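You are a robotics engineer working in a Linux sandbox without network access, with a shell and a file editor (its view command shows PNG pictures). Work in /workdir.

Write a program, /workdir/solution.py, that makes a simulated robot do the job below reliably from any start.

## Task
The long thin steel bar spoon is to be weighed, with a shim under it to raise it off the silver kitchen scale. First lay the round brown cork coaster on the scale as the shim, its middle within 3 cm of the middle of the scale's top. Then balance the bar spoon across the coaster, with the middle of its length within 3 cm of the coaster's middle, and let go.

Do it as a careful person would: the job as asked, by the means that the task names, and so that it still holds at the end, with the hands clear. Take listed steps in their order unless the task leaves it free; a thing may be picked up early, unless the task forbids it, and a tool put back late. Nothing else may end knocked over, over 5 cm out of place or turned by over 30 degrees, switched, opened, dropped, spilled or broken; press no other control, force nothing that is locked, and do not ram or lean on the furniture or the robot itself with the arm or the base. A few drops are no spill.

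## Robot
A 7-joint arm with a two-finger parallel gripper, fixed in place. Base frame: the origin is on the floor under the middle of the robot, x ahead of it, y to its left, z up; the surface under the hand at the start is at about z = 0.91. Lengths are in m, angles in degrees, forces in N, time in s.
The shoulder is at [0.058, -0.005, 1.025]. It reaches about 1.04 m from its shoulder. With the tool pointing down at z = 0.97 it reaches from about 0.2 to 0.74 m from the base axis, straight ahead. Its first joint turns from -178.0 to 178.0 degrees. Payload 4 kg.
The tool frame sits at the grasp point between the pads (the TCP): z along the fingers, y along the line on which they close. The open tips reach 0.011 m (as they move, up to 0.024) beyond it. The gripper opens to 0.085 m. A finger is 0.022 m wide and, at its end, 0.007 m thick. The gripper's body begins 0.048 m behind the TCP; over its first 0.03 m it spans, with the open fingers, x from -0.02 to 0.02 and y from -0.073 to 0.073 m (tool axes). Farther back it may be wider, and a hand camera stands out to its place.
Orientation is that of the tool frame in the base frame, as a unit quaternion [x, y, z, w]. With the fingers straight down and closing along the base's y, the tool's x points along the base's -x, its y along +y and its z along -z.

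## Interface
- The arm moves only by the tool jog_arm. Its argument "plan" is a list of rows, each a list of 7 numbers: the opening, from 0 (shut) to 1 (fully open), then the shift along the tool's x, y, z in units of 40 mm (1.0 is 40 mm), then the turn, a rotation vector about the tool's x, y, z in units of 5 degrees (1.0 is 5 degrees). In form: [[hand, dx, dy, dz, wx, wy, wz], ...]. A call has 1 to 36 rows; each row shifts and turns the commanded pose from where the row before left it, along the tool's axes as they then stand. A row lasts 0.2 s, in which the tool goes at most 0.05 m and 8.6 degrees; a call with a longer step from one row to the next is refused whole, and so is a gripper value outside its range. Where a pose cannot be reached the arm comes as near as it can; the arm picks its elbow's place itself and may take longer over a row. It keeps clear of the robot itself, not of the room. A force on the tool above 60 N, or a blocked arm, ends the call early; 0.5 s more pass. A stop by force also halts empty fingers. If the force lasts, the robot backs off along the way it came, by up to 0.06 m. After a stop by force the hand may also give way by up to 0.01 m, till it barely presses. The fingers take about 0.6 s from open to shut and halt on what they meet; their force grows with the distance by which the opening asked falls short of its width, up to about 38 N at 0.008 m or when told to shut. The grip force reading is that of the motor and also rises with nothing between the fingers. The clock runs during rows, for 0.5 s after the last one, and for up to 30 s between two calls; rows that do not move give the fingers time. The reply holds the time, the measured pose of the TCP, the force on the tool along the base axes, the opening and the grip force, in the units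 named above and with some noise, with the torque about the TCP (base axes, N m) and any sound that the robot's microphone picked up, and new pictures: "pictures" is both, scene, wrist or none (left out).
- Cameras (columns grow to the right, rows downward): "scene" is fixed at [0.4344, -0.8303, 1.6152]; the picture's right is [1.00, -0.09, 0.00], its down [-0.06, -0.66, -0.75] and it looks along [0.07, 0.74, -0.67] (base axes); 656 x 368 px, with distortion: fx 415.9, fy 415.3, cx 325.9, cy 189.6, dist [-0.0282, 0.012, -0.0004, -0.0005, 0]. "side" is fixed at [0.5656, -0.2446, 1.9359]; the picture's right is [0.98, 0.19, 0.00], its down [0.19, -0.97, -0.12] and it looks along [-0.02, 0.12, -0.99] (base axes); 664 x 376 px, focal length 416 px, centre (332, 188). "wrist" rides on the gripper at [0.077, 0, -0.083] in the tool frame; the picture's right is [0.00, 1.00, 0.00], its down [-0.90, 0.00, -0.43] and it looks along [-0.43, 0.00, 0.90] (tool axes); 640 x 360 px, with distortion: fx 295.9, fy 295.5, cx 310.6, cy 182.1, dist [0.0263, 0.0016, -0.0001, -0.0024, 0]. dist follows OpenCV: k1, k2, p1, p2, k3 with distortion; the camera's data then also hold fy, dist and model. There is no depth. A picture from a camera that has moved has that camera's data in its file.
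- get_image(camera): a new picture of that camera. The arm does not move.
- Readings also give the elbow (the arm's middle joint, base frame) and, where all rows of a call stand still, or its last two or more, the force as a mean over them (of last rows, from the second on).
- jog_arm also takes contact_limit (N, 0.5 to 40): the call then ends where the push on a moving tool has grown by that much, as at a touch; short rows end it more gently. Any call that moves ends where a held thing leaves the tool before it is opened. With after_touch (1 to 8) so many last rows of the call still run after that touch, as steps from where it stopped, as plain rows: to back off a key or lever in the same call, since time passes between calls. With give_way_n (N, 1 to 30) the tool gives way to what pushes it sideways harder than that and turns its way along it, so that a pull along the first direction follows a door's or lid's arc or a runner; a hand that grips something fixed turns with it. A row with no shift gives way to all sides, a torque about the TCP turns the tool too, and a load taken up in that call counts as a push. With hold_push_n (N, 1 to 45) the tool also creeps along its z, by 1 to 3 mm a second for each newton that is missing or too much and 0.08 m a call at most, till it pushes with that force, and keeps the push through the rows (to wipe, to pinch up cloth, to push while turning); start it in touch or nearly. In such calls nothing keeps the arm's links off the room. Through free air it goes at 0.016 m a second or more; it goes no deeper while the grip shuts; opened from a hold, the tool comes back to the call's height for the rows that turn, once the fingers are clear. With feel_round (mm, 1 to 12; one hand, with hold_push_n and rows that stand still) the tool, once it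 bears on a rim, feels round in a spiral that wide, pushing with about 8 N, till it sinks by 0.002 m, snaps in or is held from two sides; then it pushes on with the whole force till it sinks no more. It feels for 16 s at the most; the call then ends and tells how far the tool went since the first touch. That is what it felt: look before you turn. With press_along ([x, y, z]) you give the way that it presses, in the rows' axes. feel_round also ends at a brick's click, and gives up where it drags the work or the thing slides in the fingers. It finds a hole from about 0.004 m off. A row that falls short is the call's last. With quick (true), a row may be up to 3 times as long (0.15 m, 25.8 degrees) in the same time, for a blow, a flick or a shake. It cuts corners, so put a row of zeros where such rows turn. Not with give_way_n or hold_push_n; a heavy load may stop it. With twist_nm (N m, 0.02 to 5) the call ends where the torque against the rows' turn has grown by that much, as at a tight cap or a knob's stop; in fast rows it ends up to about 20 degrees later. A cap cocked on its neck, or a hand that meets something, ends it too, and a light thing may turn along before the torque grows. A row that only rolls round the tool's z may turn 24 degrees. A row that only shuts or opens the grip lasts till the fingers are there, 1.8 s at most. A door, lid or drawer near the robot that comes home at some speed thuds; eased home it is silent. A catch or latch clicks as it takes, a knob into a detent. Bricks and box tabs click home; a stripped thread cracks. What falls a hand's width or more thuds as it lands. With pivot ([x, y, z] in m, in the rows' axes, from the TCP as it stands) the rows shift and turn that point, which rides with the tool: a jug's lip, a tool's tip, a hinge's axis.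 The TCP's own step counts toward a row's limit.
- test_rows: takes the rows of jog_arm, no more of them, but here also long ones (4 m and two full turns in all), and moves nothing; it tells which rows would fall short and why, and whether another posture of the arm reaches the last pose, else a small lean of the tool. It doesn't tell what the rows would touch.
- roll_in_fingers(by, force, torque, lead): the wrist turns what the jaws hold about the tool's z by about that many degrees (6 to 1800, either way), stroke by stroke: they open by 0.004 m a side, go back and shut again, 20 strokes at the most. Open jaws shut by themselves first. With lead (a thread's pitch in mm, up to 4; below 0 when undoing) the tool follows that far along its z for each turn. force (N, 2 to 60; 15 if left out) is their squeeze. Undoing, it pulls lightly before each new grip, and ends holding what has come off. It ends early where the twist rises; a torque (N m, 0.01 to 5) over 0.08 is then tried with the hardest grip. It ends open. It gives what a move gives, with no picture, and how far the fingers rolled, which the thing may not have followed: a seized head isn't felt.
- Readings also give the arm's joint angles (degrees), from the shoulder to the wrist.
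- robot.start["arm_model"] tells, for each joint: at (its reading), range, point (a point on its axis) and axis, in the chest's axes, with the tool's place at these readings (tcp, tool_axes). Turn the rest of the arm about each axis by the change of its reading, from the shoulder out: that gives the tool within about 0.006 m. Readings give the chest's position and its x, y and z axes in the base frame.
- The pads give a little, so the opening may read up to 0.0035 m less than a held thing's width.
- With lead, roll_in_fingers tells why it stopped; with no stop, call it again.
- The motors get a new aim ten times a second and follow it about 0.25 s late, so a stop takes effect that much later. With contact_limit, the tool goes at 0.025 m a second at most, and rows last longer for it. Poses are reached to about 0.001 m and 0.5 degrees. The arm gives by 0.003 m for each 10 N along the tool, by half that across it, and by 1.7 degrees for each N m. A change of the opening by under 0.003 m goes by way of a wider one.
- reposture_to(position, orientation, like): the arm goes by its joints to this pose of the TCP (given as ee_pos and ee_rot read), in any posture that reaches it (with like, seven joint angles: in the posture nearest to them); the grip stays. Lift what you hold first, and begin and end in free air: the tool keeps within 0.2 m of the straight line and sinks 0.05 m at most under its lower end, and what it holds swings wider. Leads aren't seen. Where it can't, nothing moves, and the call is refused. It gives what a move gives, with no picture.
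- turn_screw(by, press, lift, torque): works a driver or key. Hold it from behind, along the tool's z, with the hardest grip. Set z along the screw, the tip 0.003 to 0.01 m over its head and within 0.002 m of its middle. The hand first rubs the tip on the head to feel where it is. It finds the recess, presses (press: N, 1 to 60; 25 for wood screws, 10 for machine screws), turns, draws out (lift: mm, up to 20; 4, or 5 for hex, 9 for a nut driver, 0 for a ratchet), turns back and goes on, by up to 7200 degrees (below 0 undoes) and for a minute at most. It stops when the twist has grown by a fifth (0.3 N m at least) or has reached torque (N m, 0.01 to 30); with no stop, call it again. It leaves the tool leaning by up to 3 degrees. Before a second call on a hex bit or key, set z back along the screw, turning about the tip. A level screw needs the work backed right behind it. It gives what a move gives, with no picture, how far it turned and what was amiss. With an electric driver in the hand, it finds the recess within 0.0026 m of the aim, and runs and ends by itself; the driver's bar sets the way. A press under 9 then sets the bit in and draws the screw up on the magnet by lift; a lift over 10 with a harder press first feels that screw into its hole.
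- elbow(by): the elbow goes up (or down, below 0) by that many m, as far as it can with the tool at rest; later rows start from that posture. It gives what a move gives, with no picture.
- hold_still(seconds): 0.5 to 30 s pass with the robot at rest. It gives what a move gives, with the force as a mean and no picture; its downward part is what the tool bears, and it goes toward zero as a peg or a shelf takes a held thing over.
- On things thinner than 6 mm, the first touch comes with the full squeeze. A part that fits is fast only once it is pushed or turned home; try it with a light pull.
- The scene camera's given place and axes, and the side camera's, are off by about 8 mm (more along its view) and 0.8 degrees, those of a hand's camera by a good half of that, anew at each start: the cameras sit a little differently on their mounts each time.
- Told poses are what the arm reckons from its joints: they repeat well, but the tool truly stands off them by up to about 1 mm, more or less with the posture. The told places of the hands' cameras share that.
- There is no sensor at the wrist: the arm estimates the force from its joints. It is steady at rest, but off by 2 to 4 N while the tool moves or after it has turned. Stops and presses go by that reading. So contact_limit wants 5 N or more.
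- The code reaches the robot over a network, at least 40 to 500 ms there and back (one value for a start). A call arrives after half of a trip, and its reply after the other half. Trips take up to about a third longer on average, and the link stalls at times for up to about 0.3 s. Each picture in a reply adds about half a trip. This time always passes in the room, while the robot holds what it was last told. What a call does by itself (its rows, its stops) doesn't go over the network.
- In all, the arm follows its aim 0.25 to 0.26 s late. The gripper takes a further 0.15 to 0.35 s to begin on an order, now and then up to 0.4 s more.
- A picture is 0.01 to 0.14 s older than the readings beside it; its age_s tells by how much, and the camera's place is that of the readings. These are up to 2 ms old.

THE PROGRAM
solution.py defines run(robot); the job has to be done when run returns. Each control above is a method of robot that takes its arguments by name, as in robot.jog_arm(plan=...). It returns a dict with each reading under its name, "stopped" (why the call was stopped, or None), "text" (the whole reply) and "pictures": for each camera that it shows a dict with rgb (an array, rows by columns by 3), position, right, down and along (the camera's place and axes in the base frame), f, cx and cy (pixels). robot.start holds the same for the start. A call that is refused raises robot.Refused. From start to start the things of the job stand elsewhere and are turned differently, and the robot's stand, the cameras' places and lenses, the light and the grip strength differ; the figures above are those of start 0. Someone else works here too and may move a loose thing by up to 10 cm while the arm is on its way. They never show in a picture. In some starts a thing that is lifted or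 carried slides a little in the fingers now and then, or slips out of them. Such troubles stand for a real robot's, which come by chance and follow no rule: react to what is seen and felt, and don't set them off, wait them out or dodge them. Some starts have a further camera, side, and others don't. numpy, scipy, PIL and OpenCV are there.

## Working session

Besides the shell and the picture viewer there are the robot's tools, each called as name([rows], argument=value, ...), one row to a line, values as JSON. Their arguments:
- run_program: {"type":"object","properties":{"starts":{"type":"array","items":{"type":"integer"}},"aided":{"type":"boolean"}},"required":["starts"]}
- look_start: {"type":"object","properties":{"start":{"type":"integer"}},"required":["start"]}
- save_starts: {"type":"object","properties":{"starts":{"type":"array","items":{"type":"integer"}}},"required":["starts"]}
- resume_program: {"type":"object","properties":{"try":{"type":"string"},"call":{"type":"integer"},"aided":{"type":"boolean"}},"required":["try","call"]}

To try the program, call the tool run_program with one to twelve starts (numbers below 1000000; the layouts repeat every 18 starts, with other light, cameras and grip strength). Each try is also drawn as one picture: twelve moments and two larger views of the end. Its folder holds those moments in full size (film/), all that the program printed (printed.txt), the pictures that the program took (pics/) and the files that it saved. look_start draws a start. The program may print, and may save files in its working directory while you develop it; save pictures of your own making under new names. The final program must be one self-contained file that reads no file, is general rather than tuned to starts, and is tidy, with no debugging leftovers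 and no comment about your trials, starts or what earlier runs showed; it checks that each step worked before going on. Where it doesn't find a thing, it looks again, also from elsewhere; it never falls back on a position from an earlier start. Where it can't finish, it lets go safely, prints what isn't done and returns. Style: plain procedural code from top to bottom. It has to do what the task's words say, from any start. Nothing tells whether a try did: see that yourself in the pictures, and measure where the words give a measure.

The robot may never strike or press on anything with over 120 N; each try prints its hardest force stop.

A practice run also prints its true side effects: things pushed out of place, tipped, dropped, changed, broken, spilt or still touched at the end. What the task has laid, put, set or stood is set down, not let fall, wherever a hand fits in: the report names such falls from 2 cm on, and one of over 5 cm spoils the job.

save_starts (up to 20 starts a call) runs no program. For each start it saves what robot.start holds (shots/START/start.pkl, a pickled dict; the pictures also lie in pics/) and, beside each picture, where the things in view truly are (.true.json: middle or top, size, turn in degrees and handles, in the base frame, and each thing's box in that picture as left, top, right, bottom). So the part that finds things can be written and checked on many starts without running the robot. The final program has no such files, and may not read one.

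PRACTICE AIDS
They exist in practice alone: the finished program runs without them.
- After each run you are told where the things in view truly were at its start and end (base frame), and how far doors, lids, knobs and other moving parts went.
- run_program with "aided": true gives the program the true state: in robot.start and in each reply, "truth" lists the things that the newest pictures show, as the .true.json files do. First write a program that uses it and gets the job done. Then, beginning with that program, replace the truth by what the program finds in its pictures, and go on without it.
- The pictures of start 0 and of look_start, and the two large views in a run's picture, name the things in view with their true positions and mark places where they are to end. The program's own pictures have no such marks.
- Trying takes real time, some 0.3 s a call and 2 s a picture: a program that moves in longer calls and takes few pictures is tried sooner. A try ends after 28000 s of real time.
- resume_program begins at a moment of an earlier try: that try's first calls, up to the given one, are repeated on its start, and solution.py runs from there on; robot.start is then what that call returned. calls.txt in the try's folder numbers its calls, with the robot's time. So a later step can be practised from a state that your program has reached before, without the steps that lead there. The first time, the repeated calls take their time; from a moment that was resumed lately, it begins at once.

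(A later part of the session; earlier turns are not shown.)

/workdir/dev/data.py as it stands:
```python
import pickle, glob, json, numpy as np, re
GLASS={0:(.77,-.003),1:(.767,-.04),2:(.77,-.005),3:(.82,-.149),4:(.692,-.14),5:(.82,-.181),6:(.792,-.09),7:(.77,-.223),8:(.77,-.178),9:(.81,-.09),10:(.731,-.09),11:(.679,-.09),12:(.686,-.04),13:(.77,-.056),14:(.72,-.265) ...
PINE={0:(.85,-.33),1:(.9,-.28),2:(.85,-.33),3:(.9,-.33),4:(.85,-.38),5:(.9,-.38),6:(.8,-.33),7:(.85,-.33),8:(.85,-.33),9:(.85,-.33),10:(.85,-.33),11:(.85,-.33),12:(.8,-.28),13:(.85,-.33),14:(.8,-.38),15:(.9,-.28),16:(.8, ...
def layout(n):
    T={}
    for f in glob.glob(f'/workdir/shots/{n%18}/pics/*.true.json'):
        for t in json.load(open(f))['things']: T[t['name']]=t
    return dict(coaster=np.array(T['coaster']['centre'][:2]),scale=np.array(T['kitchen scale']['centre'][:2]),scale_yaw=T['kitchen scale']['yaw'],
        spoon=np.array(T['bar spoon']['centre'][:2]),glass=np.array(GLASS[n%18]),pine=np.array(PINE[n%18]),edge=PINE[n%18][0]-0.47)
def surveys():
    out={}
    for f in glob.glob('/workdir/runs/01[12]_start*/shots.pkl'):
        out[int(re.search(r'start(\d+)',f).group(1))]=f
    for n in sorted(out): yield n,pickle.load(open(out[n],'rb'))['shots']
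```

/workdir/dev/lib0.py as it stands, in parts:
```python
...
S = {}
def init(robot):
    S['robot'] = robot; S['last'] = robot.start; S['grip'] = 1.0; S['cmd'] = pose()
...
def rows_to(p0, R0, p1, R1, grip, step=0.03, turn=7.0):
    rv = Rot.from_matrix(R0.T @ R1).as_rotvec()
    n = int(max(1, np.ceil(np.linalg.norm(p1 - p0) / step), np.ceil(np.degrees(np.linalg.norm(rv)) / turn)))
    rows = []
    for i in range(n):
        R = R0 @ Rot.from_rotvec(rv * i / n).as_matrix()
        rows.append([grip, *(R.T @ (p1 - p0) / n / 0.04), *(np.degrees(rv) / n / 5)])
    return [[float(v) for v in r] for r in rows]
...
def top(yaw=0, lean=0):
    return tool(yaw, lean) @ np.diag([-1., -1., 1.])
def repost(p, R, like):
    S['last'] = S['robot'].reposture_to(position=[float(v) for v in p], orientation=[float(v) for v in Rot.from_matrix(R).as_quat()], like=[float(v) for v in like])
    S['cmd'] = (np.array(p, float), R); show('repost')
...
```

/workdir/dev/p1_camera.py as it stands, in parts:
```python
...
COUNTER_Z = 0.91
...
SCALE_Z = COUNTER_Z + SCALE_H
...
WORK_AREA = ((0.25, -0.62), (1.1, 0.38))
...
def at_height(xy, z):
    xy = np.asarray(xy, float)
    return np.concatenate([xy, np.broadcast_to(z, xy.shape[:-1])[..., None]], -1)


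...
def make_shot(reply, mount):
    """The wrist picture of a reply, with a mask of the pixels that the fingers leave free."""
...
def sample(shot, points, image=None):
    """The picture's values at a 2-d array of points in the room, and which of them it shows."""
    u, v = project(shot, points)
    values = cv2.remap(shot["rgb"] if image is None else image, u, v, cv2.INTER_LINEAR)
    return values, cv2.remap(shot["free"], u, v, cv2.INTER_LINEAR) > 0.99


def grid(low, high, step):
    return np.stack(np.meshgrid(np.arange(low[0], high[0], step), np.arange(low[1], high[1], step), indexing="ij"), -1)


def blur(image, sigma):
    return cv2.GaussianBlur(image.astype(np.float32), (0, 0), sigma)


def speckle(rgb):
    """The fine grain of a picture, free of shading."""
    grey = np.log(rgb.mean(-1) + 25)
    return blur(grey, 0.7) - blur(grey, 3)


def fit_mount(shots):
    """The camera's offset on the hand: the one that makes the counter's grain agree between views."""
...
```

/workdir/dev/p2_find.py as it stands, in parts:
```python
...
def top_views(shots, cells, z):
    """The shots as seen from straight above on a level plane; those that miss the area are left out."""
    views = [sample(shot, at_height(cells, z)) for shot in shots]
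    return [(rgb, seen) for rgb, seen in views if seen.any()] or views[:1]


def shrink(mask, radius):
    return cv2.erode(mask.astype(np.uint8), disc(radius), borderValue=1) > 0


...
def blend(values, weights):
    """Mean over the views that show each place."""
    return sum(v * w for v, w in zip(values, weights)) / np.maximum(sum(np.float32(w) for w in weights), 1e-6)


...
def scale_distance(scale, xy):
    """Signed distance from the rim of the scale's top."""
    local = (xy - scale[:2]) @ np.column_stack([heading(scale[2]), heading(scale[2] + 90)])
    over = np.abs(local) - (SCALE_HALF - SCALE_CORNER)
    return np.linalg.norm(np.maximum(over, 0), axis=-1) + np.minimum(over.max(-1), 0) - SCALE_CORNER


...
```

```bash
cd /workdir; cat dev/t_mos.py; cat dev/e6.py; cat dev/mont.py; python3 - <<'E'
import sys; sys.path.insert(0,'dev')
from data import *
np.set_printoptions(precision=3,suppress=True)
for n in range(18):
    L=layout(n); print(n,'edge',round(L['edge'],2),'co',L['coaster'],'sc',L['scale'],round(L['scale_yaw']),'sp',L['spoon'],'gl',L['glass'],'pi',L['pine'])
E
```

```text
import sys,time; sys.path.insert(0,'dev')
exec(open('dev/p1_camera.py').read())
from data import *
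M=pickle.load(open('dev/mounts.pkl','rb'))
out=[]
for n,rs in surveys():
    if n not in map(int,sys.argv[1:]): continue
    shots=[make_shot(r,M[n]) for r in rs]
    cells=grid(*WORK_AREA,0.0015)
    V=[sample(s,at_height(cells,COUNTER_Z)) for s in shots]
    st=np.stack([np.where(m[...,None],v,np.nan) for v,m in V])
    med=np.nan_to_num(np.nanmedian(st,0))
    G=[speckle(v) for v,m in V]
    best=np.zeros(cells.shape[:2])
    for a in range(6):
        for b in range(a):
            w=cv2.erode((V[a][1]&V[b][1]).astype(np.uint8),np.ones((7,7),np.uint8))
            ab=blur(G[a]*G[b]*w,4); aa=blur(G[a]**2*w,4); bb=blur(G[b]**2*w,4)
            best=np.maximum(best,w*2*ab/(aa+bb+0.001))
    cnt=sum(m.astype(float) for v,m in V)
    out.append(np.hstack([med,np.repeat(best[...,None]*255,3,2),np.repeat(cnt[...,None]*42,3,2)])[::-1,::-1])
cv2.imwrite('dev/m.png',np.vstack(out).clip(0,255).astype(np.uint8)[:,:,::-1])
def run(robot):
    init(robot)
    show = lambda t: None
    globals()['show'] = show
    views = [([0.44,-0.28,1.19], top(-25,22)), ([0.48,-0.09,1.19], top(0,22)), ([0.47,0.10,1.19], top(20,22)),
             ([0.58,0.12,1.15], top(0,45)), ([0.58,-0.10,1.15], top(0,45)), ([0.57,-0.31,1.15], top(-10,45))]
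    repost(np.array([0.42,-0.12,1.2]), top(0,10), [-18, 0, 0, 85, 0, 85, 15])
    print(S['last']['joint angles'])
    shots = []
    for p, R in views:
        rows = rows_to(*S['cmd'], np.array(p), R, 1.0, 0.045, 8) + [[1.0,0,0,0,0,0,0]]
        r = robot.jog_arm(plan=rows, pictures='wrist'); S['cmd'] = (np.array(p), R)
        if r['stopped'] or np.linalg.norm(np.array(r['ee_pos'])-p) > 0.003: print(r['text'])
        shots.append(r)
    pickle.dump(dict(shots=shots, truth=robot.start['truth']), open('shots.pkl', 'wb'))
import sys,cv2,numpy as np
out=sys.argv[1]; cols=int(sys.argv[2]); sc=float(sys.argv[3])
ims=[cv2.imread(f) for f in sys.argv[4:]]
h=max(i.shape[0] for i in ims); w=max(i.shape[1] for i in ims)
rows=(len(ims)+cols-1)//cols
M=np.zeros((rows*h,cols*w,3),np.uint8)
for k,i in enumerate(ims): M[k//cols*h:k//cols*h+i.shape[0],k%cols*w:k%cols*w+i.shape[1]]=i
cv2.imwrite(out,cv2.resize(M,None,fx=sc,fy=sc,interpolation=cv2.INTER_AREA if sc<1 else cv2.INTER_CUBIC))
0 edge 0.38 co [ 0.481 -0.051] sc [ 0.555 -0.36 ] 101 sp [0.73  0.097] gl [ 0.77  -0.003] pi [ 0.85 -0.33]
1 edge 0.43 co [ 0.506 -0.03 ] sc [ 0.657 -0.305] -86 sp [0.734 0.074] gl [ 0.767 -0.04 ] pi [ 0.9  -0.28]
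2 edge 0.38 co [ 0.626 -0.099] sc [ 0.545 -0.301] -65 sp [0.494 0.092] gl [ 0.77  -0.005] pi [ 0.85 -0.33]
3 edge 0.43 co [ 0.657 -0.016] sc [ 0.592 -0.338] 61 sp [0.789 0.075] gl [ 0.82  -0.149] pi [ 0.9  -0.33]
4 edge 0.38 co [ 0.499 -0.136] sc [ 0.467 -0.377] -95 sp [0.533 0.085] gl [ 0.692 -0.14 ] pi [ 0.85 -0.38]
5 edge 0.43 co [ 0.649 -0.13 ] sc [ 0.574 -0.314] 92 sp [0.695 0.031] gl [ 0.82  -0.181] pi [ 0.9  -0.38]
6 edge 0.33 co [ 0.404 -0.098] sc [ 0.485 -0.356] 17 sp [0.743 0.033] gl [ 0.792 -0.09 ] pi [ 0.8  -0.33]
7 edge 0.38 co [ 0.619 -0.246] sc [ 0.455 -0.347] 9 sp [ 0.511 -0.095] gl [ 0.77  -0.223] pi [ 0.85 -0.33]
8 edge 0.38 co [ 0.553 -0.134] sc [ 0.608 -0.332] -98 sp [ 0.763 -0.036] gl [ 0.77  -0.178] pi [ 0.85 -0.33]
9 edge 0.38 co [0.85  0.068] sc [ 0.55  -0.374] -46 sp [ 0.715 -0.033] gl [ 0.81 -0.09] pi [ 0.85 -0.33]
10 edge 0.38 co [ 0.579 -0.033] sc [ 0.55  -0.276] -157 sp [0.645 0.065] gl [ 0.731 -0.09 ] pi [ 0.85 -0.33]
11 edge 0.38 co [ 0.484 -0.058] sc [ 0.476 -0.342] 49 sp [0.602 0.096] gl [ 0.679 -0.09 ] pi [ 0.85 -0.33]
12 edge 0.33 co [ 0.382 -0.032] sc [ 0.535 -0.292] 136 sp [0.52  0.152] gl [ 0.686 -0.04 ] pi [ 0.8  -0.28]
13 edge 0.38 co [ 0.557 -0.042] sc [ 0.481 -0.306] 27 sp [0.564 0.117] gl [ 0.77  -0.056] pi [ 0.85 -0.33]
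14 edge 0.33 co [ 0.763 -0.122] sc [ 0.424 -0.423] 103 sp [0.648 0.043] gl [ 0.72  -0.265] pi [ 0.8  -0.38]
15 edge 0.43 co [0.497 0.094] sc [ 0.632 -0.119] 114 sp [0.684 0.186] gl [0.82 0.  ] pi [ 0.9  -0.28]
16 edge 0.33 co [ 0.479 -0.037] sc [ 0.479 -0.256] 16 sp [0.481 0.107] gl [ 0.72  -0.051] pi [ 0.8  -0.33]
17 edge 0.43 co [ 0.754 -0.176] sc [ 0.52  -0.326] -15 sp [0.743 0.088] gl [ 0.874 -0.09 ] pi [ 0.9  -0.33]
```

```bash
cd /workdir; cat > dev/e7.py <<'E'
def run(robot):
    init(robot)
    show = lambda t: None
    globals()['show'] = show
    views = [(0.40,-0.10,1.19,0,14),(0.38,0.10,1.19,20,14),(0.50,0.12,1.19,10,28),(0.58,0.12,1.15,0,46),(0.58,-0.10,1.15,0,46),
             (0.50,-0.10,1.19,0,28),(0.57,-0.31,1.15,-10,46),(0.48,-0.33,1.19,-15,28),(0.36,-0.30,1.19,-30,14)]
    repost(np.array([0.40,-0.10,1.19]), top(0,14), [-18, 0, 0, 85, 0, 85, 15])
    shots = []
    for v in views:
        p, R = np.array(v[:3]), top(*v[3:])
        rows = rows_to(*S['cmd'], np.array(p), R, 1.0, 0.045, 8) + [[1.0,0,0,0,0,0,0]]
        r = robot.jog_arm(plan=rows, pictures='wrist'); S['cmd'] = (np.array(p), R)
        if r['stopped'] or np.linalg.norm(np.array(r['ee_pos'])-p) > 0.003: print(r['text'])
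        shots.append(r)
    pickle.dump(dict(shots=shots, start={k:v for k,v in robot.start.items() if k!='pictures'}), open('shots.pkl', 'wb'))
E
cat dev/lib0.py dev/e7.py > solution.py
```

```text
(no output)
```

run_program(starts=[36,37,38,39,40,41,42,43,44,45,46,47], aided=true)

```text
start 36: the program ran to its end; ended at 21 s after 10 calls; force stops 0; side effects: none; picture: runs/013_start36/film.png
truly, at the start (base frame, m): coaster middle [0.481, -0.051, 0.913], turned -88.0 degrees; kitchen scale middle [0.555, -0.36, 0.919], turned 101.0 degrees; bar spoon middle [0.73, 0.097, 0.914], turned 0.0 degrees
truly, at the end (base frame, m): coaster middle [0.481, -0.051, 0.913], turned -88.0 degrees; kitchen scale middle [0.555, -0.36, 0.919], turned 101.0 degrees; bar spoon middle [0.73, 0.097, 0.914], turned 0.0 degrees; kitchen scale tare button middle [0.628, -0.289, 0.929], slid to -0.0 (shut 0.0, open 0.002)
truly, parts that move: kitchen scale tare button slides from 0 (shut) to 2 (open) mm: -0 at the start, -0 to -0 on the way, -0 at the end; tap spout turns from 0 (shut) to 60 (open) degrees: 0 at the start, 0 to 0 on the way, 0 at the end; top back bar drawer slides from 0 (shut) to 475 (open) mm: 0 at the start, 0 to 0 on the way, 0 at the end

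start 37: the program ran to its end; ended at 21 s after 10 calls; force stops 0; side effects: none; picture: runs/013_start37/film.png
truly, at the start (base frame, m): coaster middle [0.506, -0.03, 0.913], turned 177.0 degrees; kitchen scale middle [0.657, -0.305, 0.919], turned -86.0 degrees; bar spoon middle [0.734, 0.074, 0.914], turned 0.0 degrees
truly, at the end (base frame, m): coaster middle [0.506, -0.03, 0.913], turned 177.0 degrees; kitchen scale middle [0.657, -0.305, 0.919], turned -86.0 degrees; bar spoon middle [0.734, 0.074, 0.914], turned 0.0 degrees; kitchen scale tare button middle [0.575, -0.365, 0.929], slid to -0.0 (shut 0.0, open 0.002)
truly, parts that move: kitchen scale tare button slides from 0 (shut) to 2 (open) mm: -0 at the start, -0 to -0 on the way, -0 at the end

start 38: the program ran to its end; ended at 28 s after 10 calls; force stops 0; side effects: none; picture: runs/013_start38/film.png
truly, at the start (base frame, m): coaster middle [0.626, -0.099, 0.913], turned 76.0 degrees; kitchen scale middle [0.545, -0.301, 0.919], turned -65.0 degrees; bar spoon middle [0.494, 0.092, 0.914], turned 0.0 degrees; kitchen scale tare button middle [0.491, -0.388, 0.929], slid to -0.0 (shut 0.0, open 0.002); top back bar drawer middle [0.625, -0.192, 0.787], slid to 0.0 (shut 0.0, open 0.475)
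truly, at the end (base frame, m): coaster middle [0.626, -0.099, 0.913], turned 76.0 degrees; kitchen scale middle [0.545, -0.301, 0.919], turned -65.0 degrees; bar spoon middle [0.494, 0.092, 0.914], turned 0.0 degrees; kitchen scale tare button middle [0.491, -0.388, 0.929], slid to -0.0 (shut 0.0, open 0.002)
truly, parts that move: kitchen scale tare button slides from 0 (shut) to 2 (open) mm: -0 at the start, -0 to -0 on the way, -0 at the end; top back bar drawer slides from 0 (shut) to 475 (open) mm: 0 at the start, 0 to 0 on the way, 0 at the end; tap spout turns from 0 (shut) to 60 (open) degrees: 0 at the start, 0 to 0 on the way, 0 at the end

start 39: the program ran to its end; ended at 21 s after 10 calls; force stops 0; side effects: none; picture: runs/013_start39/film.png
truly, at the start (base frame, m): coaster middle [0.657, -0.016, 0.913], turned -72.0 degrees; kitchen scale middle [0.592, -0.338, 0.919], turned 61.0 degrees; bar spoon middle [0.789, 0.075, 0.914], turned 0.0 degrees
truly, at the end (base frame, m): coaster middle [0.657, -0.016, 0.913], turned -72.0 degrees; kitchen scale middle [0.592, -0.338, 0.919], turned 61.0 degrees; bar spoon middle [0.789, 0.075, 0.914], turned 0.0 degrees; kitchen scale tare button middle [0.694, -0.332, 0.929], slid to -0.0 (shut 0.0, open 0.002)
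truly, parts that move: tap spout turns from 0 (shut) to 60 (open) degrees: 0 at the start, 0 to 0 on the way, 0 at the end; kitchen scale tare button slides from 0 (shut) to 2 (open) mm: -0 at the start, -0 to -0 on the way, -0 at the end

start 40: the program ran to its end; ended at 27 s after 10 calls; force stops 0; side effects: none; picture: runs/013_start40/film.png
truly, at the start (base frame, m): coaster middle [0.499, -0.136, 0.913], turned -156.0 degrees; kitchen scale middle [0.467, -0.377, 0.919], turned -95.0 degrees; bar spoon middle [0.533, 0.085, 0.914], turned 0.0 degrees; tall glass middle [0.692, -0.14, 0.985], turned -90.0 degrees
truly, at the end (base frame, m): coaster middle [0.499, -0.136, 0.913], turned -156.0 degrees; kitchen scale middle [0.467, -0.377, 0.919], turned -95.0 degrees; bar spoon middle [0.533, 0.085, 0.914], turned 0.0 degrees; kitchen scale tare button middle [0.376, -0.424, 0.929], slid to -0.0 (shut 0.0, open 0.002); tall glass middle [0.692, -0.14, 0.985], turned -90.0 degrees
truly, parts that move: kitchen scale tare button slides from 0 (shut) to 2 (open) mm: -0 at the start, -0 to -0 on the way, -0 at the end; tap spout turns from 0 (shut) to 60 (open) degrees: 0 at the start, 0 to 0 on the way, 0 at the end; tap lever turns from 0 (shut) to 40 (open) degrees: 0 at the start, 0 to 0 on the way, 0 at the end; top back bar drawer slides from 0 (shut) to 475 (open) mm: 0 at the start, 0 to 0 on the way, 0 at the end

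start 41: the program ran to its end; ended at 25 s after 10 calls; force stops 0; side effects: none; picture: runs/013_start41/film.png
truly, at the start (base frame, m): coaster middle [0.649, -0.13, 0.913], turned 167.0 degrees; kitchen scale middle [0.574, -0.314, 0.919], turned 92.0 degrees; bar spoon middle [0.695, 0.031, 0.914], turned 0.0 degrees
truly, at the end (base frame, m): coaster middle [0.649, -0.13, 0.913], turned 167.0 degrees; kitchen scale middle [0.574, -0.314, 0.919], turned 92.0 degrees; bar spoon middle [0.695, 0.031, 0.914], turned 0.0 degrees; kitchen scale tare button middle [0.658, -0.257, 0.929], slid to -0.0 (shut 0.0, open 0.002)
truly, parts that move: kitchen scale tare button slides from 0 (shut) to 2 (open) mm: -0 at the start, -0 to -0 on the way, -0 at the end

start 42: the program ran to its end; ended at 24 s after 10 calls; force stops 0; side effects: none; picture: runs/013_start42/film.png
truly, at the start (base frame, m): coaster middle [0.404, -0.098, 0.913], turned 119.0 degrees; kitchen scale middle [0.485, -0.356, 0.919], turned 17.0 degrees; bar spoon middle [0.743, 0.033, 0.914], turned 0.0 degrees; kitchen scale tare button middle [0.563, -0.422, 0.929], slid to -0.0 (shut 0.0, open 0.002); top back bar drawer middle [0.575, -0.192, 0.787], slid to 0.0 (shut 0.0, open 0.475)
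truly, at the end (base frame, m): coaster middle [0.404, -0.098, 0.913], turned 119.0 degrees; kitchen scale middle [0.485, -0.356, 0.919], turned 17.0 degrees; bar spoon middle [0.743, 0.033, 0.914], turned 0.0 degrees; kitchen scale tare button middle [0.563, -0.422, 0.929], slid to -0.0 (shut 0.0, open 0.002)
truly, parts that move: kitchen scale tare button slides from 0 (shut) to 2 (open) mm: -0 at the start, -0 to -0 on the way, -0 at the end; top back bar drawer slides from 0 (shut) to 475 (open) mm: 0 at the start, 0 to 0 on the way, 0 at the end; tap spout turns from 0 (shut) to 60 (open) degrees: 0 at the start, 0 to 0 on the way, 0 at the end; tap lever turns from 0 (shut) to 40 (open) degrees: 0 at the start, 0 to 0 on the way, 0 at the end

start 43: the program ran to its end; ended at 23 s after 10 calls; force stops 0; side effects: none; picture: runs/013_start43/film.png
truly, at the start (base frame, m): coaster middle [0.619, -0.246, 0.913], turned -1.0 degrees; kitchen scale middle [0.455, -0.347, 0.919], turned 9.0 degrees; bar spoon middle [0.511, -0.095, 0.914], turned 0.0 degrees
truly, at the end (base frame, m): coaster middle [0.619, -0.246, 0.913], turned -1.0 degrees; kitchen scale middle [0.455, -0.347, 0.919], turned 9.0 degrees; bar spoon middle [0.511, -0.095, 0.914], turned 0.0 degrees; kitchen scale tare button middle [0.523, -0.423, 0.929], slid to -0.0 (shut 0.0, open 0.002)
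truly, parts that move: kitchen scale tare button slides from 0 (shut) to 2 (open) mm: -0 at the start, -0 to -0 on the way, -0 at the end; tap spout turns from 0 (shut) to 60 (open) degrees: 0 at the start, 0 to 0 on the way, 0 at the end; top back bar drawer slides from 0 (shut) to 475 (open) mm: 0 at the start, 0 to 0 on the way, 0 at the end

start 44: the program ran to its end; ended at 30 s after 10 calls; force stops 0; side effects: none; picture: runs/013_start44/film.png
truly, at the start (base frame, m): coaster middle [0.553, -0.134, 0.913], turned -159.0 degrees; kitchen scale middle [0.608, -0.332, 0.919], turned -98.0 degrees; bar spoon middle [0.763, -0.036, 0.914], turned 0.0 degrees; kitchen scale tare button middle [0.515, -0.374, 0.929], slid to -0.0 (shut 0.0, open 0.002)
truly, at the end (base frame, m): coaster middle [0.553, -0.134, 0.913], turned -159.0 degrees; kitchen scale middle [0.608, -0.332, 0.919], turned -98.0 degrees; bar spoon middle [0.763, -0.036, 0.914], turned 0.0 degrees; kitchen scale tare button middle [0.515, -0.374, 0.929], slid to -0.0 (shut 0.0, open 0.002)
truly, parts that move: kitchen scale tare button slides from 0 (shut) to 2 (open) mm: -0 at the start, -0 to -0 on the way, -0 at the end; tap spout turns from 0 (shut) to 60 (open) degrees: 0 at the start, 0 to 0 on the way, 0 at the end; top back bar drawer slides from 0 (shut) to 475 (open) mm: 0 at the start, 0 to 0 on the way, 0 at the end

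start 45: the program ran to its end; ended at 25 s after 10 calls; force stops 0; side effects: none; picture: runs/013_start45/film.png
truly, at the start (base frame, m): coaster middle [0.85, 0.068, 0.913], turned -180.0 degrees; kitchen scale middle [0.55, -0.374, 0.919], turned -46.0 degrees; bar spoon middle [0.715, -0.033, 0.914], turned 0.0 degrees
truly, at the end (base frame, m): coaster middle [0.85, 0.068, 0.913], turned -180.0 degrees; kitchen scale middle [0.55, -0.374, 0.919], turned -46.0 degrees; bar spoon middle [0.715, -0.033, 0.914], turned 0.0 degrees; kitchen scale tare button middle [0.527, -0.473, 0.929], slid to -0.0 (shut 0.0, open 0.002)
truly, parts that move: tap spout turns from 0 (shut) to 60 (open) degrees: 0 at the start, 0 to 0 on the way, 0 at the end; top back bar drawer slides from 0 (shut) to 475 (open) mm: 0 at the start, 0 to 0 on the way, 0 at the end; kitchen scale tare button slides from 0 (shut) to 2 (open) mm: -0 at the start, -0 to -0 on the way, -0 at the end

start 46: the program ran to its end; ended at 30 s after 10 calls; force stops 0; side effects: none; picture: runs/013_start46/film.png
truly, at the start (base frame, m): coaster middle [0.579, -0.033, 0.913], turned -117.0 degrees; kitchen scale middle [0.55, -0.276, 0.919], turned -157.0 degrees; bar spoon middle [0.645, 0.065, 0.914], turned 0.0 degrees; kitchen scale tare button middle [0.465, -0.219, 0.929], slid to -0.0 (shut 0.0, open 0.002)
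truly, at the end (base frame, m): coaster middle [0.579, -0.033, 0.913], turned -117.0 degrees; kitchen scale middle [0.55, -0.276, 0.919], turned -157.0 degrees; bar spoon middle [0.645, 0.065, 0.914], turned 0.0 degrees; kitchen scale tare button middle [0.465, -0.219, 0.929], slid to -0.0 (shut 0.0, open 0.002)
truly, parts that move: kitchen scale tare button slides from 0 (shut) to 2 (open) mm: -0 at the start, -0 to -0 on the way, -0 at the end

start 47: the program ran to its end; ended at 25 s after 10 calls; force stops 0; side effects: none; picture: runs/013_start47/film.png
truly, at the start (base frame, m): coaster middle [0.484, -0.058, 0.913], turned -18.0 degrees; kitchen scale middle [0.476, -0.342, 0.919], turned 49.0 degrees; bar spoon middle [0.602, 0.096, 0.914], turned 0.0 degrees; kitchen scale tare button middle [0.577, -0.357, 0.929], slid to -0.0 (shut 0.0, open 0.002); tall glass middle [0.679, -0.09, 0.985], turned -90.0 degrees; top back bar drawer middle [0.625, -0.192, 0.787], slid to 0.0 (shut 0.0, open 0.475)
truly, at the end (base frame, m): coaster middle [0.484, -0.058, 0.913], turned -18.0 degrees; kitchen scale middle [0.476, -0.342, 0.919], turned 49.0 degrees; bar spoon middle [0.602, 0.096, 0.914], turned 0.0 degrees; kitchen scale tare button middle [0.577, -0.357, 0.929], slid to -0.0 (shut 0.0, open 0.002); tall glass middle [0.679, -0.09, 0.985], turned -90.0 degrees
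truly, parts that move: kitchen scale tare button slides from 0 (shut) to 2 (open) mm: -0 at the start, -0 to -0 on the way, -0 at the end; top back bar drawer slides from 0 (shut) to 475 (open) mm: 0 at the start, 0 to 0 on the way, 0 at the end
```

run_program(starts=[48,49,50,51,52,53,54,61,63,68,69,71], aided=true)

```text
start 48: the program ran to its end; ended at 21 s after 10 calls; force stops 0; side effects: none; picture: runs/014_start48/film.png
truly, at the start (base frame, m): coaster middle [0.382, -0.032, 0.913], turned 59.0 degrees; kitchen scale middle [0.535, -0.292, 0.919], turned 136.0 degrees; bar spoon middle [0.52, 0.152, 0.914], turned 0.0 degrees; tall glass middle [0.686, -0.04, 0.985], turned -90.0 degrees
truly, at the end (base frame, m): coaster middle [0.382, -0.032, 0.913], turned 59.0 degrees; kitchen scale middle [0.535, -0.292, 0.919], turned 136.0 degrees; bar spoon middle [0.52, 0.152, 0.914], turned 0.0 degrees; kitchen scale tare button middle [0.555, -0.192, 0.929], slid to -0.0 (shut 0.0, open 0.002)
truly, parts that move: kitchen scale tare button slides from 0 (shut) to 2 (open) mm: -0 at the start, -0 to -0 on the way, -0 at the end; top back bar drawer slides from 0 (shut) to 475 (open) mm: 0 at the start, 0 to 0 on the way, 0 at the end; tap spout turns from 0 (shut) to 60 (open) degrees: 0 at the start, 0 to 0 on the way, 0 at the end

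start 49: the program ran to its end; ended at 21 s after 10 calls; force stops 0; side effects: none; picture: runs/014_start49/film.png
truly, at the start (base frame, m): coaster middle [0.557, -0.042, 0.913], turned -68.0 degrees; kitchen scale middle [0.481, -0.306, 0.919], turned 27.0 degrees; bar spoon middle [0.564, 0.117, 0.914], turned 0.0 degrees
truly, at the end (base frame, m): coaster middle [0.557, -0.042, 0.913], turned -68.0 degrees; kitchen scale middle [0.481, -0.306, 0.919], turned 27.0 degrees; bar spoon middle [0.564, 0.117, 0.914], turned 0.0 degrees; kitchen scale tare button middle [0.569, -0.358, 0.929], slid to -0.0 (shut 0.0, open 0.002)
truly, parts that move: kitchen scale tare button slides from 0 (shut) to 2 (open) mm: -0 at the start, -0 to -0 on the way, -0 at the end; tap spout turns from 0 (shut) to 60 (open) degrees: 0 at the start, 0 to 0 on the way, 0 at the end; top back bar drawer slides from 0 (shut) to 475 (open) mm: 0 at the start, 0 to 0 on the way, 0 at the end

start 50: the program ran to its end; ended at 23 s after 10 calls; force stops 0; side effects: none; picture: runs/014_start50/film.png
truly, at the start (base frame, m): coaster middle [0.763, -0.122, 0.913], turned 159.0 degrees; kitchen scale middle [0.424, -0.423, 0.919], turned 103.0 degrees; bar spoon middle [0.648, 0.043, 0.914], turned 0.0 degrees; kitchen scale tare button middle [0.495, -0.35, 0.929], slid to -0.0 (shut 0.0, open 0.002)
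truly, at the end (base frame, m): coaster middle [0.763, -0.122, 0.913], turned 159.0 degrees; kitchen scale middle [0.424, -0.423, 0.919], turned 103.0 degrees; bar spoon middle [0.648, 0.043, 0.914], turned 0.0 degrees; kitchen scale tare button middle [0.495, -0.35, 0.929], slid to -0.0 (shut 0.0, open 0.002); tall glass middle [0.72, -0.265, 0.985], turned -90.0 degrees
truly, parts that move: kitchen scale tare button slides from 0 (shut) to 2 (open) mm: -0 at the start, -0 to -0 on the way, -0 at the end; tap spout turns from 0 (shut) to 60 (open) degrees: 0 at the start, 0 to 0 on the way, 0 at the end; tap lever turns from 0 (shut) to 40 (open) degrees: 0 at the start, 0 to 0 on the way, 0 at the end; top back bar drawer slides from 0 (shut) to 475 (open) mm: 0 at the start, 0 to 0 on the way, 0 at the end

start 51: the program ran to its end; ended at 24 s after 10 calls; force stops 0; side effects: none; picture: runs/014_start51/film.png
truly, at the start (base frame, m): coaster middle [0.497, 0.094, 0.913], turned 99.0 degrees; kitchen scale middle [0.632, -0.119, 0.919], turned 114.0 degrees; bar spoon middle [0.684, 0.186, 0.914], turned 0.0 degrees; kitchen scale tare button middle [0.687, -0.033, 0.929], slid to -0.0 (shut 0.0, open 0.002)
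truly, at the end (base frame, m): coaster middle [0.497, 0.094, 0.913], turned 99.0 degrees; kitchen scale middle [0.632, -0.119, 0.919], turned 114.0 degrees; bar spoon middle [0.684, 0.186, 0.914], turned 0.0 degrees
truly, parts that move: kitchen scale tare button slides from 0 (shut) to 2 (open) mm: -0 at the start, -0 to -0 on the way, -0 at the end; top back bar drawer slides from 0 (shut) to 475 (open) mm: 0 at the start, 0 to 0 on the way, 0 at the end

start 52: the program ran to its end; ended at 22 s after 10 calls; force stops 0; side effects: none; picture: runs/014_start52/film.png
truly, at the start (base frame, m): coaster middle [0.479, -0.037, 0.913], turned 29.0 degrees; kitchen scale middle [0.479, -0.256, 0.919], turned 16.0 degrees; bar spoon middle [0.481, 0.107, 0.914], turned 0.0 degrees
truly, at the end (base frame, m): coaster middle [0.479, -0.037, 0.913], turned 29.0 degrees; kitchen scale middle [0.479, -0.256, 0.919], turned 16.0 degrees; bar spoon middle [0.481, 0.107, 0.914], turned 0.0 degrees; kitchen scale tare button middle [0.556, -0.323, 0.929], slid to -0.0 (shut 0.0, open 0.002)
truly, parts that move: kitchen scale tare button slides from 0 (shut) to 2 (open) mm: -0 at the start, -0 to -0 on the way, -0 at the end; top back bar drawer slides from 0 (shut) to 475 (open) mm: 0 at the start, 0 to 0 on the way, 0 at the end; tap spout turns from 0 (shut) to 60 (open) degrees: 0 at the start, 0 to 0 on the way, 0 at the end; tap lever turns from 0 (shut) to 40 (open) degrees: 0 at the start, 0 to 0 on the way, 0 at the end

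start 53: the program ran to its end; ended at 25 s after 10 calls; force stops 0; side effects: none; picture: runs/014_start53/film.png
truly, at the start (base frame, m): coaster middle [0.754, -0.176, 0.913], turned -138.0 degrees; kitchen scale middle [0.52, -0.326, 0.919], turned -15.0 degrees; bar spoon middle [0.743, 0.088, 0.914], turned 0.0 degrees
truly, at the end (base frame, m): coaster middle [0.754, -0.176, 0.913], turned -138.0 degrees; kitchen scale middle [0.52, -0.326, 0.919], turned -15.0 degrees; bar spoon middle [0.743, 0.088, 0.914], turned 0.0 degrees; kitchen scale tare button middle [0.551, -0.423, 0.929], slid to -0.0 (shut 0.0, open 0.002)
truly, parts that move: kitchen scale tare button slides from 0 (shut) to 2 (open) mm: -0 at the start, -0 to -0 on the way, -0 at the end; tap spout turns from 0 (shut) to 60 (open) degrees: 0 at the start, 0 to 0 on the way, 0 at the end; top back bar drawer slides from 0 (shut) to 475 (open) mm: 0 at the start, 0 to 0 on the way, 0 at the end

start 54: the program ran to its end; ended at 24 s after 10 calls; force stops 0; side effects: none; picture: runs/014_start54/film.png
truly, at the start (base frame, m): coaster middle [0.481, -0.051, 0.913], turned -88.0 degrees; kitchen scale middle [0.555, -0.36, 0.919], turned 101.0 degrees; bar spoon middle [0.73, 0.097, 0.914], turned 0.0 degrees
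truly, at the end (base frame, m): coaster middle [0.481, -0.051, 0.913], turned -88.0 degrees; kitchen scale middle [0.555, -0.36, 0.919], turned 101.0 degrees; bar spoon middle [0.73, 0.097, 0.914], turned 0.0 degrees; kitchen scale tare button middle [0.628, -0.289, 0.929], slid to -0.0 (shut 0.0, open 0.002)
truly, parts that move: kitchen scale tare button slides from 0 (shut) to 2 (open) mm: -0 at the start, -0 to -0 on the way, -0 at the end; tap spout turns from 0 (shut) to 60 (open) degrees: 0 at the start, 0 to 0 on the way, 0 at the end; top back bar drawer slides from 0 (shut) to 475 (open) mm: 0 at the start, 0 to 0 on the way, 0 at the end

start 61: the program ran to its end; ended at 23 s after 10 calls; force stops 0; side effects: none; picture: runs/014_start61/film.png
truly, at the start (base frame, m): coaster middle [0.619, -0.246, 0.913], turned -1.0 degrees; kitchen scale middle [0.455, -0.347, 0.919], turned 9.0 degrees; bar spoon middle [0.511, -0.095, 0.914], turned 0.0 degrees; kitchen scale tare button middle [0.523, -0.423, 0.929], slid to -0.0 (shut 0.0, open 0.002)
truly, at the end (base frame, m): coaster middle [0.619, -0.246, 0.913], turned -1.0 degrees; kitchen scale middle [0.455, -0.347, 0.919], turned 9.0 degrees; bar spoon middle [0.511, -0.095, 0.914], turned 0.0 degrees; kitchen scale tare button middle [0.523, -0.423, 0.929], slid to -0.0 (shut 0.0, open 0.002)
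truly, parts that move: kitchen scale tare button slides from 0 (shut) to 2 (open) mm: -0 at the start, -0 to -0 on the way, -0 at the end; tap spout turns from 0 (shut) to 60 (open) degrees: 0 at the start, 0 to 0 on the way, 0 at the end; top back bar drawer slides from 0 (shut) to 475 (open) mm: 0 at the start, 0 to 0 on the way, 0 at the end

start 63: the program ran to its end; ended at 23 s after 10 calls; force stops 0; side effects: none; picture: runs/014_start63/film.png
truly, at the start (base frame, m): coaster middle [0.85, 0.068, 0.913], turned -180.0 degrees; kitchen scale middle [0.55, -0.374, 0.919], turned -46.0 degrees; bar spoon middle [0.715, -0.033, 0.914], turned 0.0 degrees
truly, at the end (base frame, m): coaster middle [0.85, 0.068, 0.913], turned -180.0 degrees; kitchen scale middle [0.55, -0.374, 0.919], turned -46.0 degrees; bar spoon middle [0.715, -0.033, 0.914], turned 0.0 degrees; kitchen scale tare button middle [0.527, -0.473, 0.929], slid to -0.0 (shut 0.0, open 0.002)
truly, parts that move: tap spout turns from 0 (shut) to 60 (open) degrees: 0 at the start, 0 to 0 on the way, 0 at the end; top back bar drawer slides from 0 (shut) to 475 (open) mm: 0 at the start, 0 to 0 on the way, 0 at the end; kitchen scale tare button slides from 0 (shut) to 2 (open) mm: -0 at the start, -0 to -0 on the way, -0 at the end

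start 68: the program ran to its end; ended at 25 s after 10 calls; force stops 0; side effects: none; picture: runs/014_start68/film.png
truly, at the start (base frame, m): coaster middle [0.763, -0.122, 0.913], turned 159.0 degrees; kitchen scale middle [0.424, -0.423, 0.919], turned 103.0 degrees; bar spoon middle [0.648, 0.043, 0.914], turned 0.0 degrees
truly, at the end (base frame, m): coaster middle [0.763, -0.122, 0.913], turned 159.0 degrees; kitchen scale middle [0.424, -0.423, 0.919], turned 103.0 degrees; bar spoon middle [0.648, 0.043, 0.914], turned 0.0 degrees; kitchen scale tare button middle [0.495, -0.35, 0.929], slid to -0.0 (shut 0.0, open 0.002); tall glass middle [0.72, -0.265, 0.985], turned -90.0 degrees
truly, parts that move: kitchen scale tare button slides from 0 (shut) to 2 (open) mm: -0 at the start, -0 to -0 on the way, -0 at the end; tap spout turns from 0 (shut) to 60 (open) degrees: 0 at the start, 0 to 0 on the way, 0 at the end; tap lever turns from 0 (shut) to 40 (open) degrees: 0 at the start, 0 to 0 on the way, 0 at the end; top back bar drawer slides from 0 (shut) to 475 (open) mm: 0 at the start, 0 to 0 on the way, 0 at the end

start 69: the program ran to its end; ended at 20 s after 10 calls; force stops 0; side effects: none; picture: runs/014_start69/film.png
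truly, at the start (base frame, m): coaster middle [0.497, 0.094, 0.913], turned 98.0 degrees; kitchen scale middle [0.632, -0.119, 0.919], turned 114.0 degrees; bar spoon middle [0.684, 0.186, 0.914], turned 0.0 degrees
truly, at the end (base frame, m): coaster middle [0.497, 0.094, 0.913], turned 98.0 degrees; kitchen scale middle [0.632, -0.119, 0.919], turned 114.0 degrees; bar spoon middle [0.684, 0.186, 0.914], turned 0.0 degrees
truly, parts that move: kitchen scale tare button slides from 0 (shut) to 2 (open) mm: -0 at the start, -0 to -0 on the way, -0 at the end

start 71: the program ran to its end; ended at 24 s after 10 calls; force stops 0; side effects: none; picture: runs/014_start71/film.png
truly, at the start (base frame, m): coaster middle [0.754, -0.176, 0.913], turned -138.0 degrees; kitchen scale middle [0.52, -0.326, 0.919], turned -15.0 degrees; bar spoon middle [0.743, 0.088, 0.914], turned 0.0 degrees
truly, at the end (base frame, m): coaster middle [0.754, -0.176, 0.913], turned -138.0 degrees; kitchen scale middle [0.52, -0.326, 0.919], turned -15.0 degrees; bar spoon middle [0.743, 0.088, 0.914], turned 0.0 degrees; kitchen scale tare button middle [0.551, -0.423, 0.929], slid to -0.0 (shut 0.0, open 0.002)
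truly, parts that move: kitchen scale tare button slides from 0 (shut) to 2 (open) mm: -0 at the start, -0 to -0 on the way, -0 at the end; tap spout turns from 0 (shut) to 60 (open) degrees: 0 at the start, 0 to 0 on the way, 0 at the end
```

```bash
cd /workdir; cat runs/01[34]_start*/printed.txt | head -20; cat >> dev/data.py <<'E'
def surveys9():
    out={}
    for f in glob.glob('/workdir/runs/01[34]_start*/shots.pkl'):
        out[int(re.search(r'start(\d+)',f).group(1))]=f
    for n in sorted(out): yield n,pickle.load(open(out[n],'rb'))['shots']
E
cat > dev/t_cal9.py <<'E'
import sys,time; sys.path.insert(0,'dev')
exec(open('dev/p1_camera.py').read())
from data import *
np.set_printoptions(precision=1,suppress=True,linewidth=150)
M=pickle.load(open('dev/mounts.pkl','rb'))
for n,rs in surveys9():
    t=time.time(); m=fit_mount([make_shot(r,np.zeros(6)) for r in rs]); M[n]=m
    print(n,m[:3]*1000,np.degrees(m[3:]),round(time.time()-t,1))
pickle.dump(M,open('dev/mounts.pkl','wb'))
E
python3 dev/t_cal9.py
```

```text
36 [ 3.3 -1.8  1.4] [-0.  -0.1 -0.3] 7.7
37 [-1.6 -3.   8.8] [0.3 0.2 0.3] 7.0
38 [-1.5  1.6 -3.5] [-0.1 -0.4  0. ] 6.7
39 [-4.9  4.6  6.3] [ 0.3  0.5 -0.3] 6.4
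40 [ 2.1 -3.9 -2.8] [-0.  -0.3 -0.6] 6.5
41 [5.7 1.  4.4] [-0.1  0.3  0.1] 6.2
42 [ 4.8 -2.   2.4] [ 0.3 -0.5  0. ] 6.0
43 [-0.3 -2.2  0.4] [-0.8 -0.5  0.1] 7.0
44 [  2.7  -3.1 -13.6] [-0.1  0.2  0.1] 6.2
45 [ 4.3  0.8 -2.4] [-0.  -0.  -0.3] 6.1
46 [ 3.2 -1.5 -3.9] [-0.1  0.4 -0.3] 6.2
47 [-2.9 -1.2  3.2] [0.2 0.3 0.1] 6.0
48 [ 3.5  3.2 -0.9] [0.4 0.1 0.2] 5.7
49 [-1.4  0.7 -3.8] [-0.1  0.4  0.1] 6.1
50 [-0.4  2.7  2.5] [-0.  -0.4  0.4] 6.4
51 [-1.3  2.6 -0.3] [ 0.2 -0.2 -0.5] 5.9
52 [-2.9 -1.5 -0.5] [ 0.  -0.2  0.3] 6.2
53 [-5.   5.4 -1.8] [-0.1  0.6  0.4] 6.3
54 [ 0.   0.7 -5.8] [ 0.1 -0.3 -0.6] 5.9
61 [ 1.9  0.5 11.5] [ 0.  -0.4  0.1] 7.3
63 [1.  2.3 5.6] [ 0.4 -0.1 -0. ] 7.0
68 [ 3.1  2.1 -5.7] [-0.4 -0.5 -0.2] 7.1
69 [-2.5 -1.5 -1.7] [-0.4  0.3 -0. ] 6.9
71 [-0.3  0.5 -3.9] [ 0.1 -0.2 -0.1] 6.3
```

```bash
cd /workdir; cat > dev/t_mos.py <<'E'
import sys,time,warnings; sys.path.insert(0,'dev'); warnings.simplefilter('ignore')
exec(open('dev/p1_camera.py').read())
from data import *
M=pickle.load(open('dev/mounts.pkl','rb'))
out=[]
for n,rs in surveys9():
    if n not in map(int,sys.argv[1:]): continue
    shots=[make_shot(r,M[n]) for r in rs]
    cells=grid(*WORK_AREA,0.0015)
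    V=[sample(s,at_height(cells,COUNTER_Z)) for s in shots]
    st=np.stack([np.where(m[...,None],v,np.nan) for v,m in V])
    med=np.nan_to_num(np.nanmedian(st,0))
    G=[speckle(v) for v,m in V]
    best=np.zeros(cells.shape[:2]); 
    for a in range(9):
        for b in range(a):
            w=cv2.erode((V[a][1]&V[b][1]).astype(np.uint8),np.ones((7,7),np.uint8))
            ab=blur(G[a]*G[b]*w,4); aa=blur(G[a]**2*w,4); bb=blur(G[b]**2*w,4)
            best=np.maximum(best,w*2*ab/(aa+bb+0.001))
    cnt=sum(m.astype(float) for v,m in V)
    out.append(np.hstack([med,np.repeat(best[...,None]*255,3,2),np.repeat(cnt[...,None]*28,3,2)])[::-1,::-1])
cv2.imwrite('dev/m.png',np.vstack(out).clip(0,255).astype(np.uint8)[:,:,::-1])
E
python3 dev/t_mos.py 45 50
```

```text
(no output)
```

View /workdir/dev/m.png

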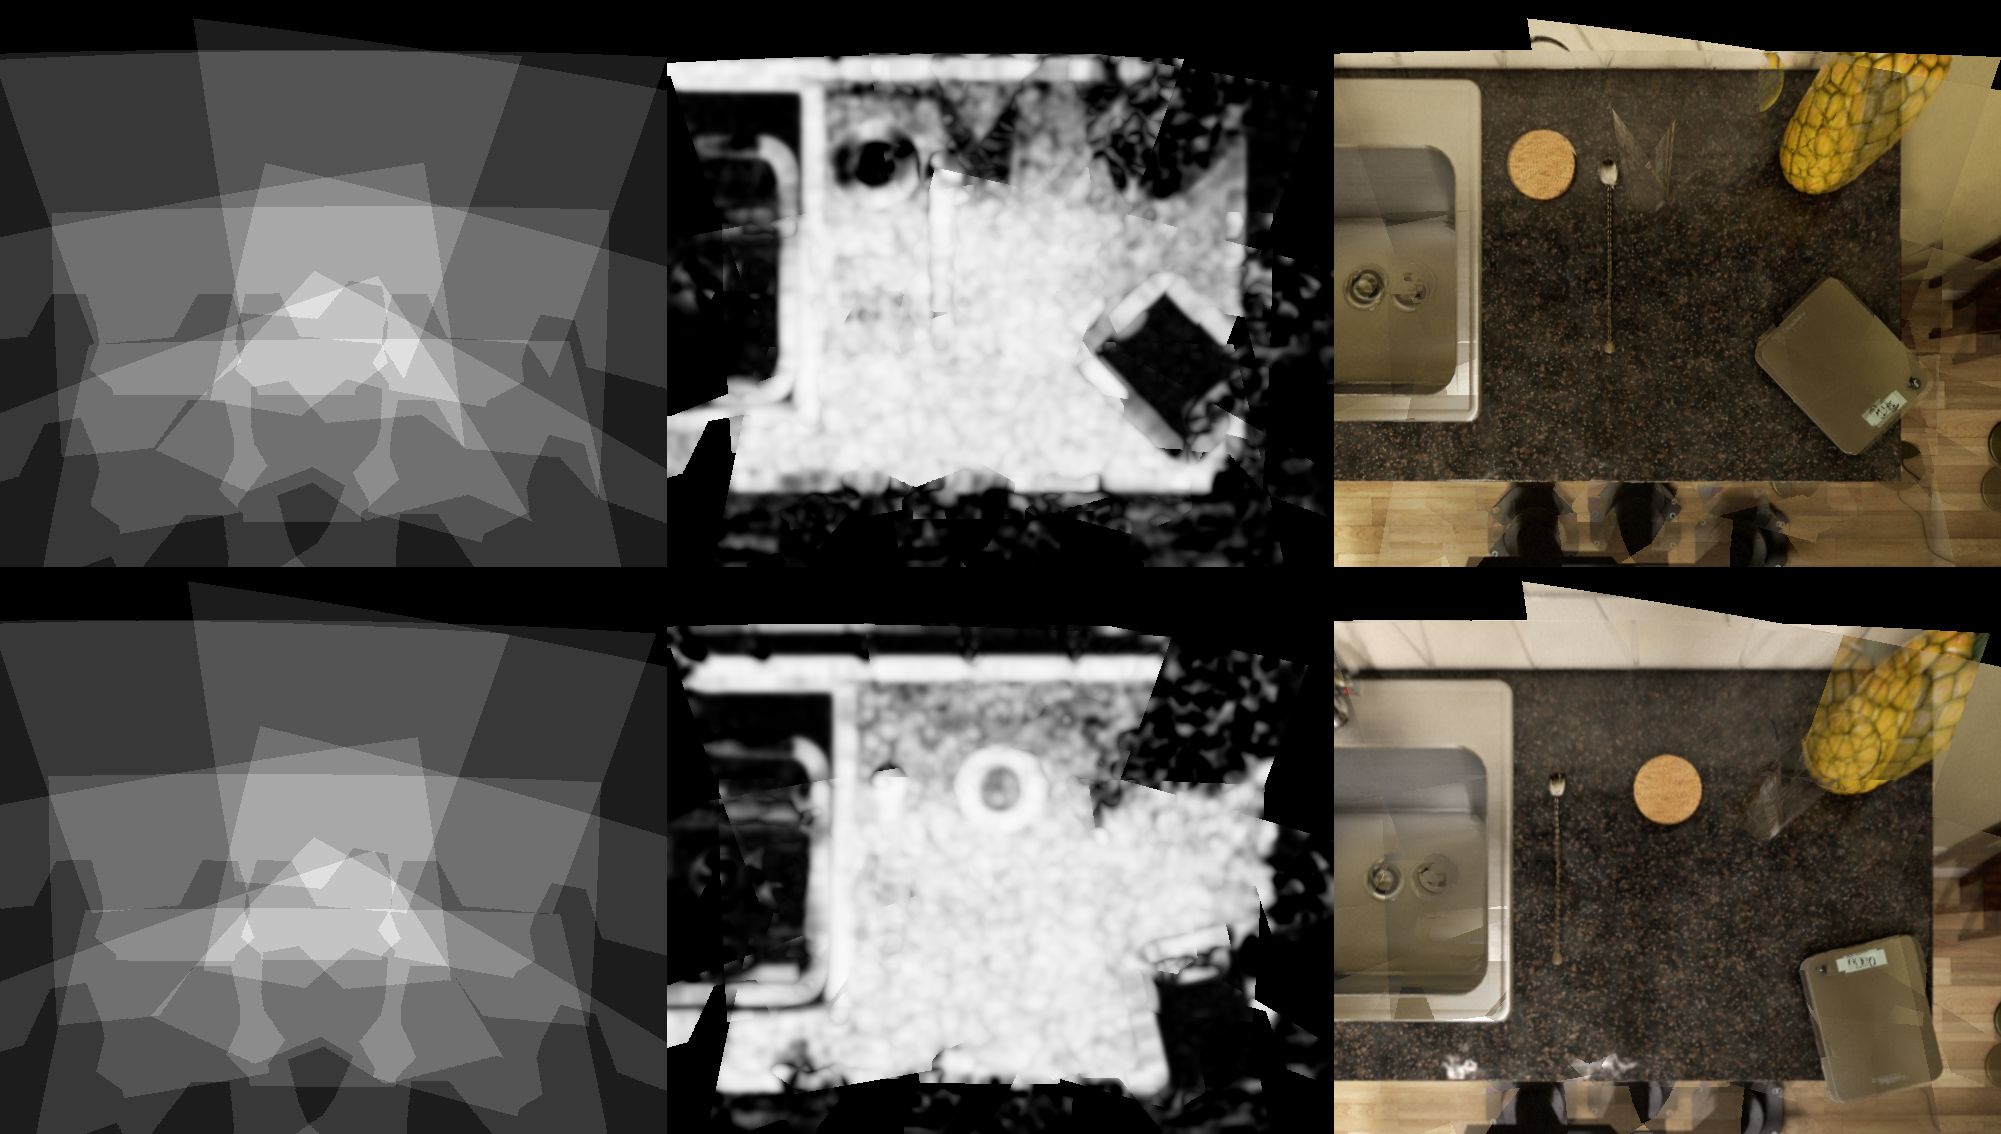

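```bash
cd /workdir; cat > dev/t_sc.py <<'E'
import sys,time,warnings; sys.path.insert(0,'dev'); warnings.simplefilter('ignore')
DEBUG=[]
exec(open('dev/p1_camera.py').read()+open('dev/p2_find.py').read())
from data import *
M=pickle.load(open('dev/mounts.pkl','rb'))
out=[]
for n,rs in surveys9():
    shots=[make_shot(r,M[n]) for r in rs]; L=layout(n)
    cells=grid(*WORK_AREA,0.0015)
    views=top_views(shots,cells,SCALE_Z)
    seens=[shrink(s,3) for _,s in views]
    g=blend([blur(np.abs(speckle(rgb)),1.5) for rgb,_ in views],seens)
    d=scale_distance(np.array([*L['scale'],L['scale_yaw']]),cells)
    gran=(cells[...,0]>L['edge']+.02)&(cells[...,0]<L['edge']+.3)&(np.abs(cells[...,1]+.1)<.15)&(d>.02)
    far=(cells[...,0]>L['edge']+.4)&(cells[...,0]<L['edge']+.6)&(np.abs(cells[...,1]+.05)<.15)&(d>.02)
    print(n,np.percentile(g[d<-0.008],[20,50,80]).round(3),np.percentile(g[gran],[5,50,80]).round(3),np.percentile(g[far],[5,50,80]).round(3))
    if n in map(int,sys.argv[1:]): out.append((g*4000)[::-1,::-1])
cv2.imwrite('dev/m.png',np.hstack(out).clip(0,255).astype(np.uint8))
E
python3 dev/t_sc.py 45 50 51
```

```text
36 [0.002 0.003 0.023] [0.047 0.076 0.096] [0.025 0.044 0.071]
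37 [0.003 0.003 0.027] [0.046 0.077 0.099] [0.    0.042 0.072]
38 [0.007 0.009 0.032] [0.046 0.077 0.098] [0.024 0.041 0.065]
39 [0.004 0.005 0.034] [0.053 0.085 0.106] [0.    0.044 0.078]
40 [0.002 0.003 0.025] [0.051 0.084 0.106] [0.031 0.05  0.07 ]
41 [0.007 0.008 0.029] [0.045 0.08  0.105] [0.    0.041 0.062]
42 [0.002 0.003 0.028] [0.043 0.081 0.1  ] [0.03  0.068 0.11 ]
43 [0.002 0.003 0.023] [0.054 0.086 0.111] [0.026 0.045 0.063]
44 [0.003 0.004 0.03 ] [0.052 0.084 0.106] [0.031 0.056 0.094]
45 [0.007 0.009 0.029] [0.057 0.08  0.097] [0.025 0.052 0.101]
46 [0.004 0.006 0.033] [0.047 0.079 0.101] [0.03  0.05  0.077]
47 [0.004 0.006 0.028] [0.045 0.077 0.098] [0.024 0.038 0.053]
48 [0.007 0.008 0.028] [0.041 0.075 0.093] [0.026 0.044 0.067]
49 [0.003 0.004 0.026] [0.048 0.081 0.103] [0.03  0.056 0.088]
50 [0.005 0.007 0.03 ] [0.048 0.07  0.086] [0.021 0.039 0.076]
51 [0.003 0.004 0.029] [0.053 0.078 0.096] [0.    0.046 0.071]
52 [0.002 0.003 0.027] [0.033 0.072 0.092] [0.023 0.045 0.072]
53 [0.004 0.005 0.029] [0.053 0.08  0.098] [0.    0.043 0.066]
54 [0.002 0.003 0.028] [0.046 0.08  0.099] [0.025 0.048 0.082]
61 [0.004 0.006 0.025] [0.054 0.086 0.113] [0.029 0.049 0.066]
63 [0.009 0.01  0.028] [0.052 0.073 0.089] [0.023 0.05  0.096]
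68 [0.003 0.004 0.028] [0.054 0.079 0.097] [0.026 0.046 0.082]
69 [0.003 0.003 0.025] [0.047 0.069 0.085] [0.    0.038 0.06 ]
71 [0.005 0.006 0.033] [0.058 0.084 0.103] [0.024 0.048 0.073]
```

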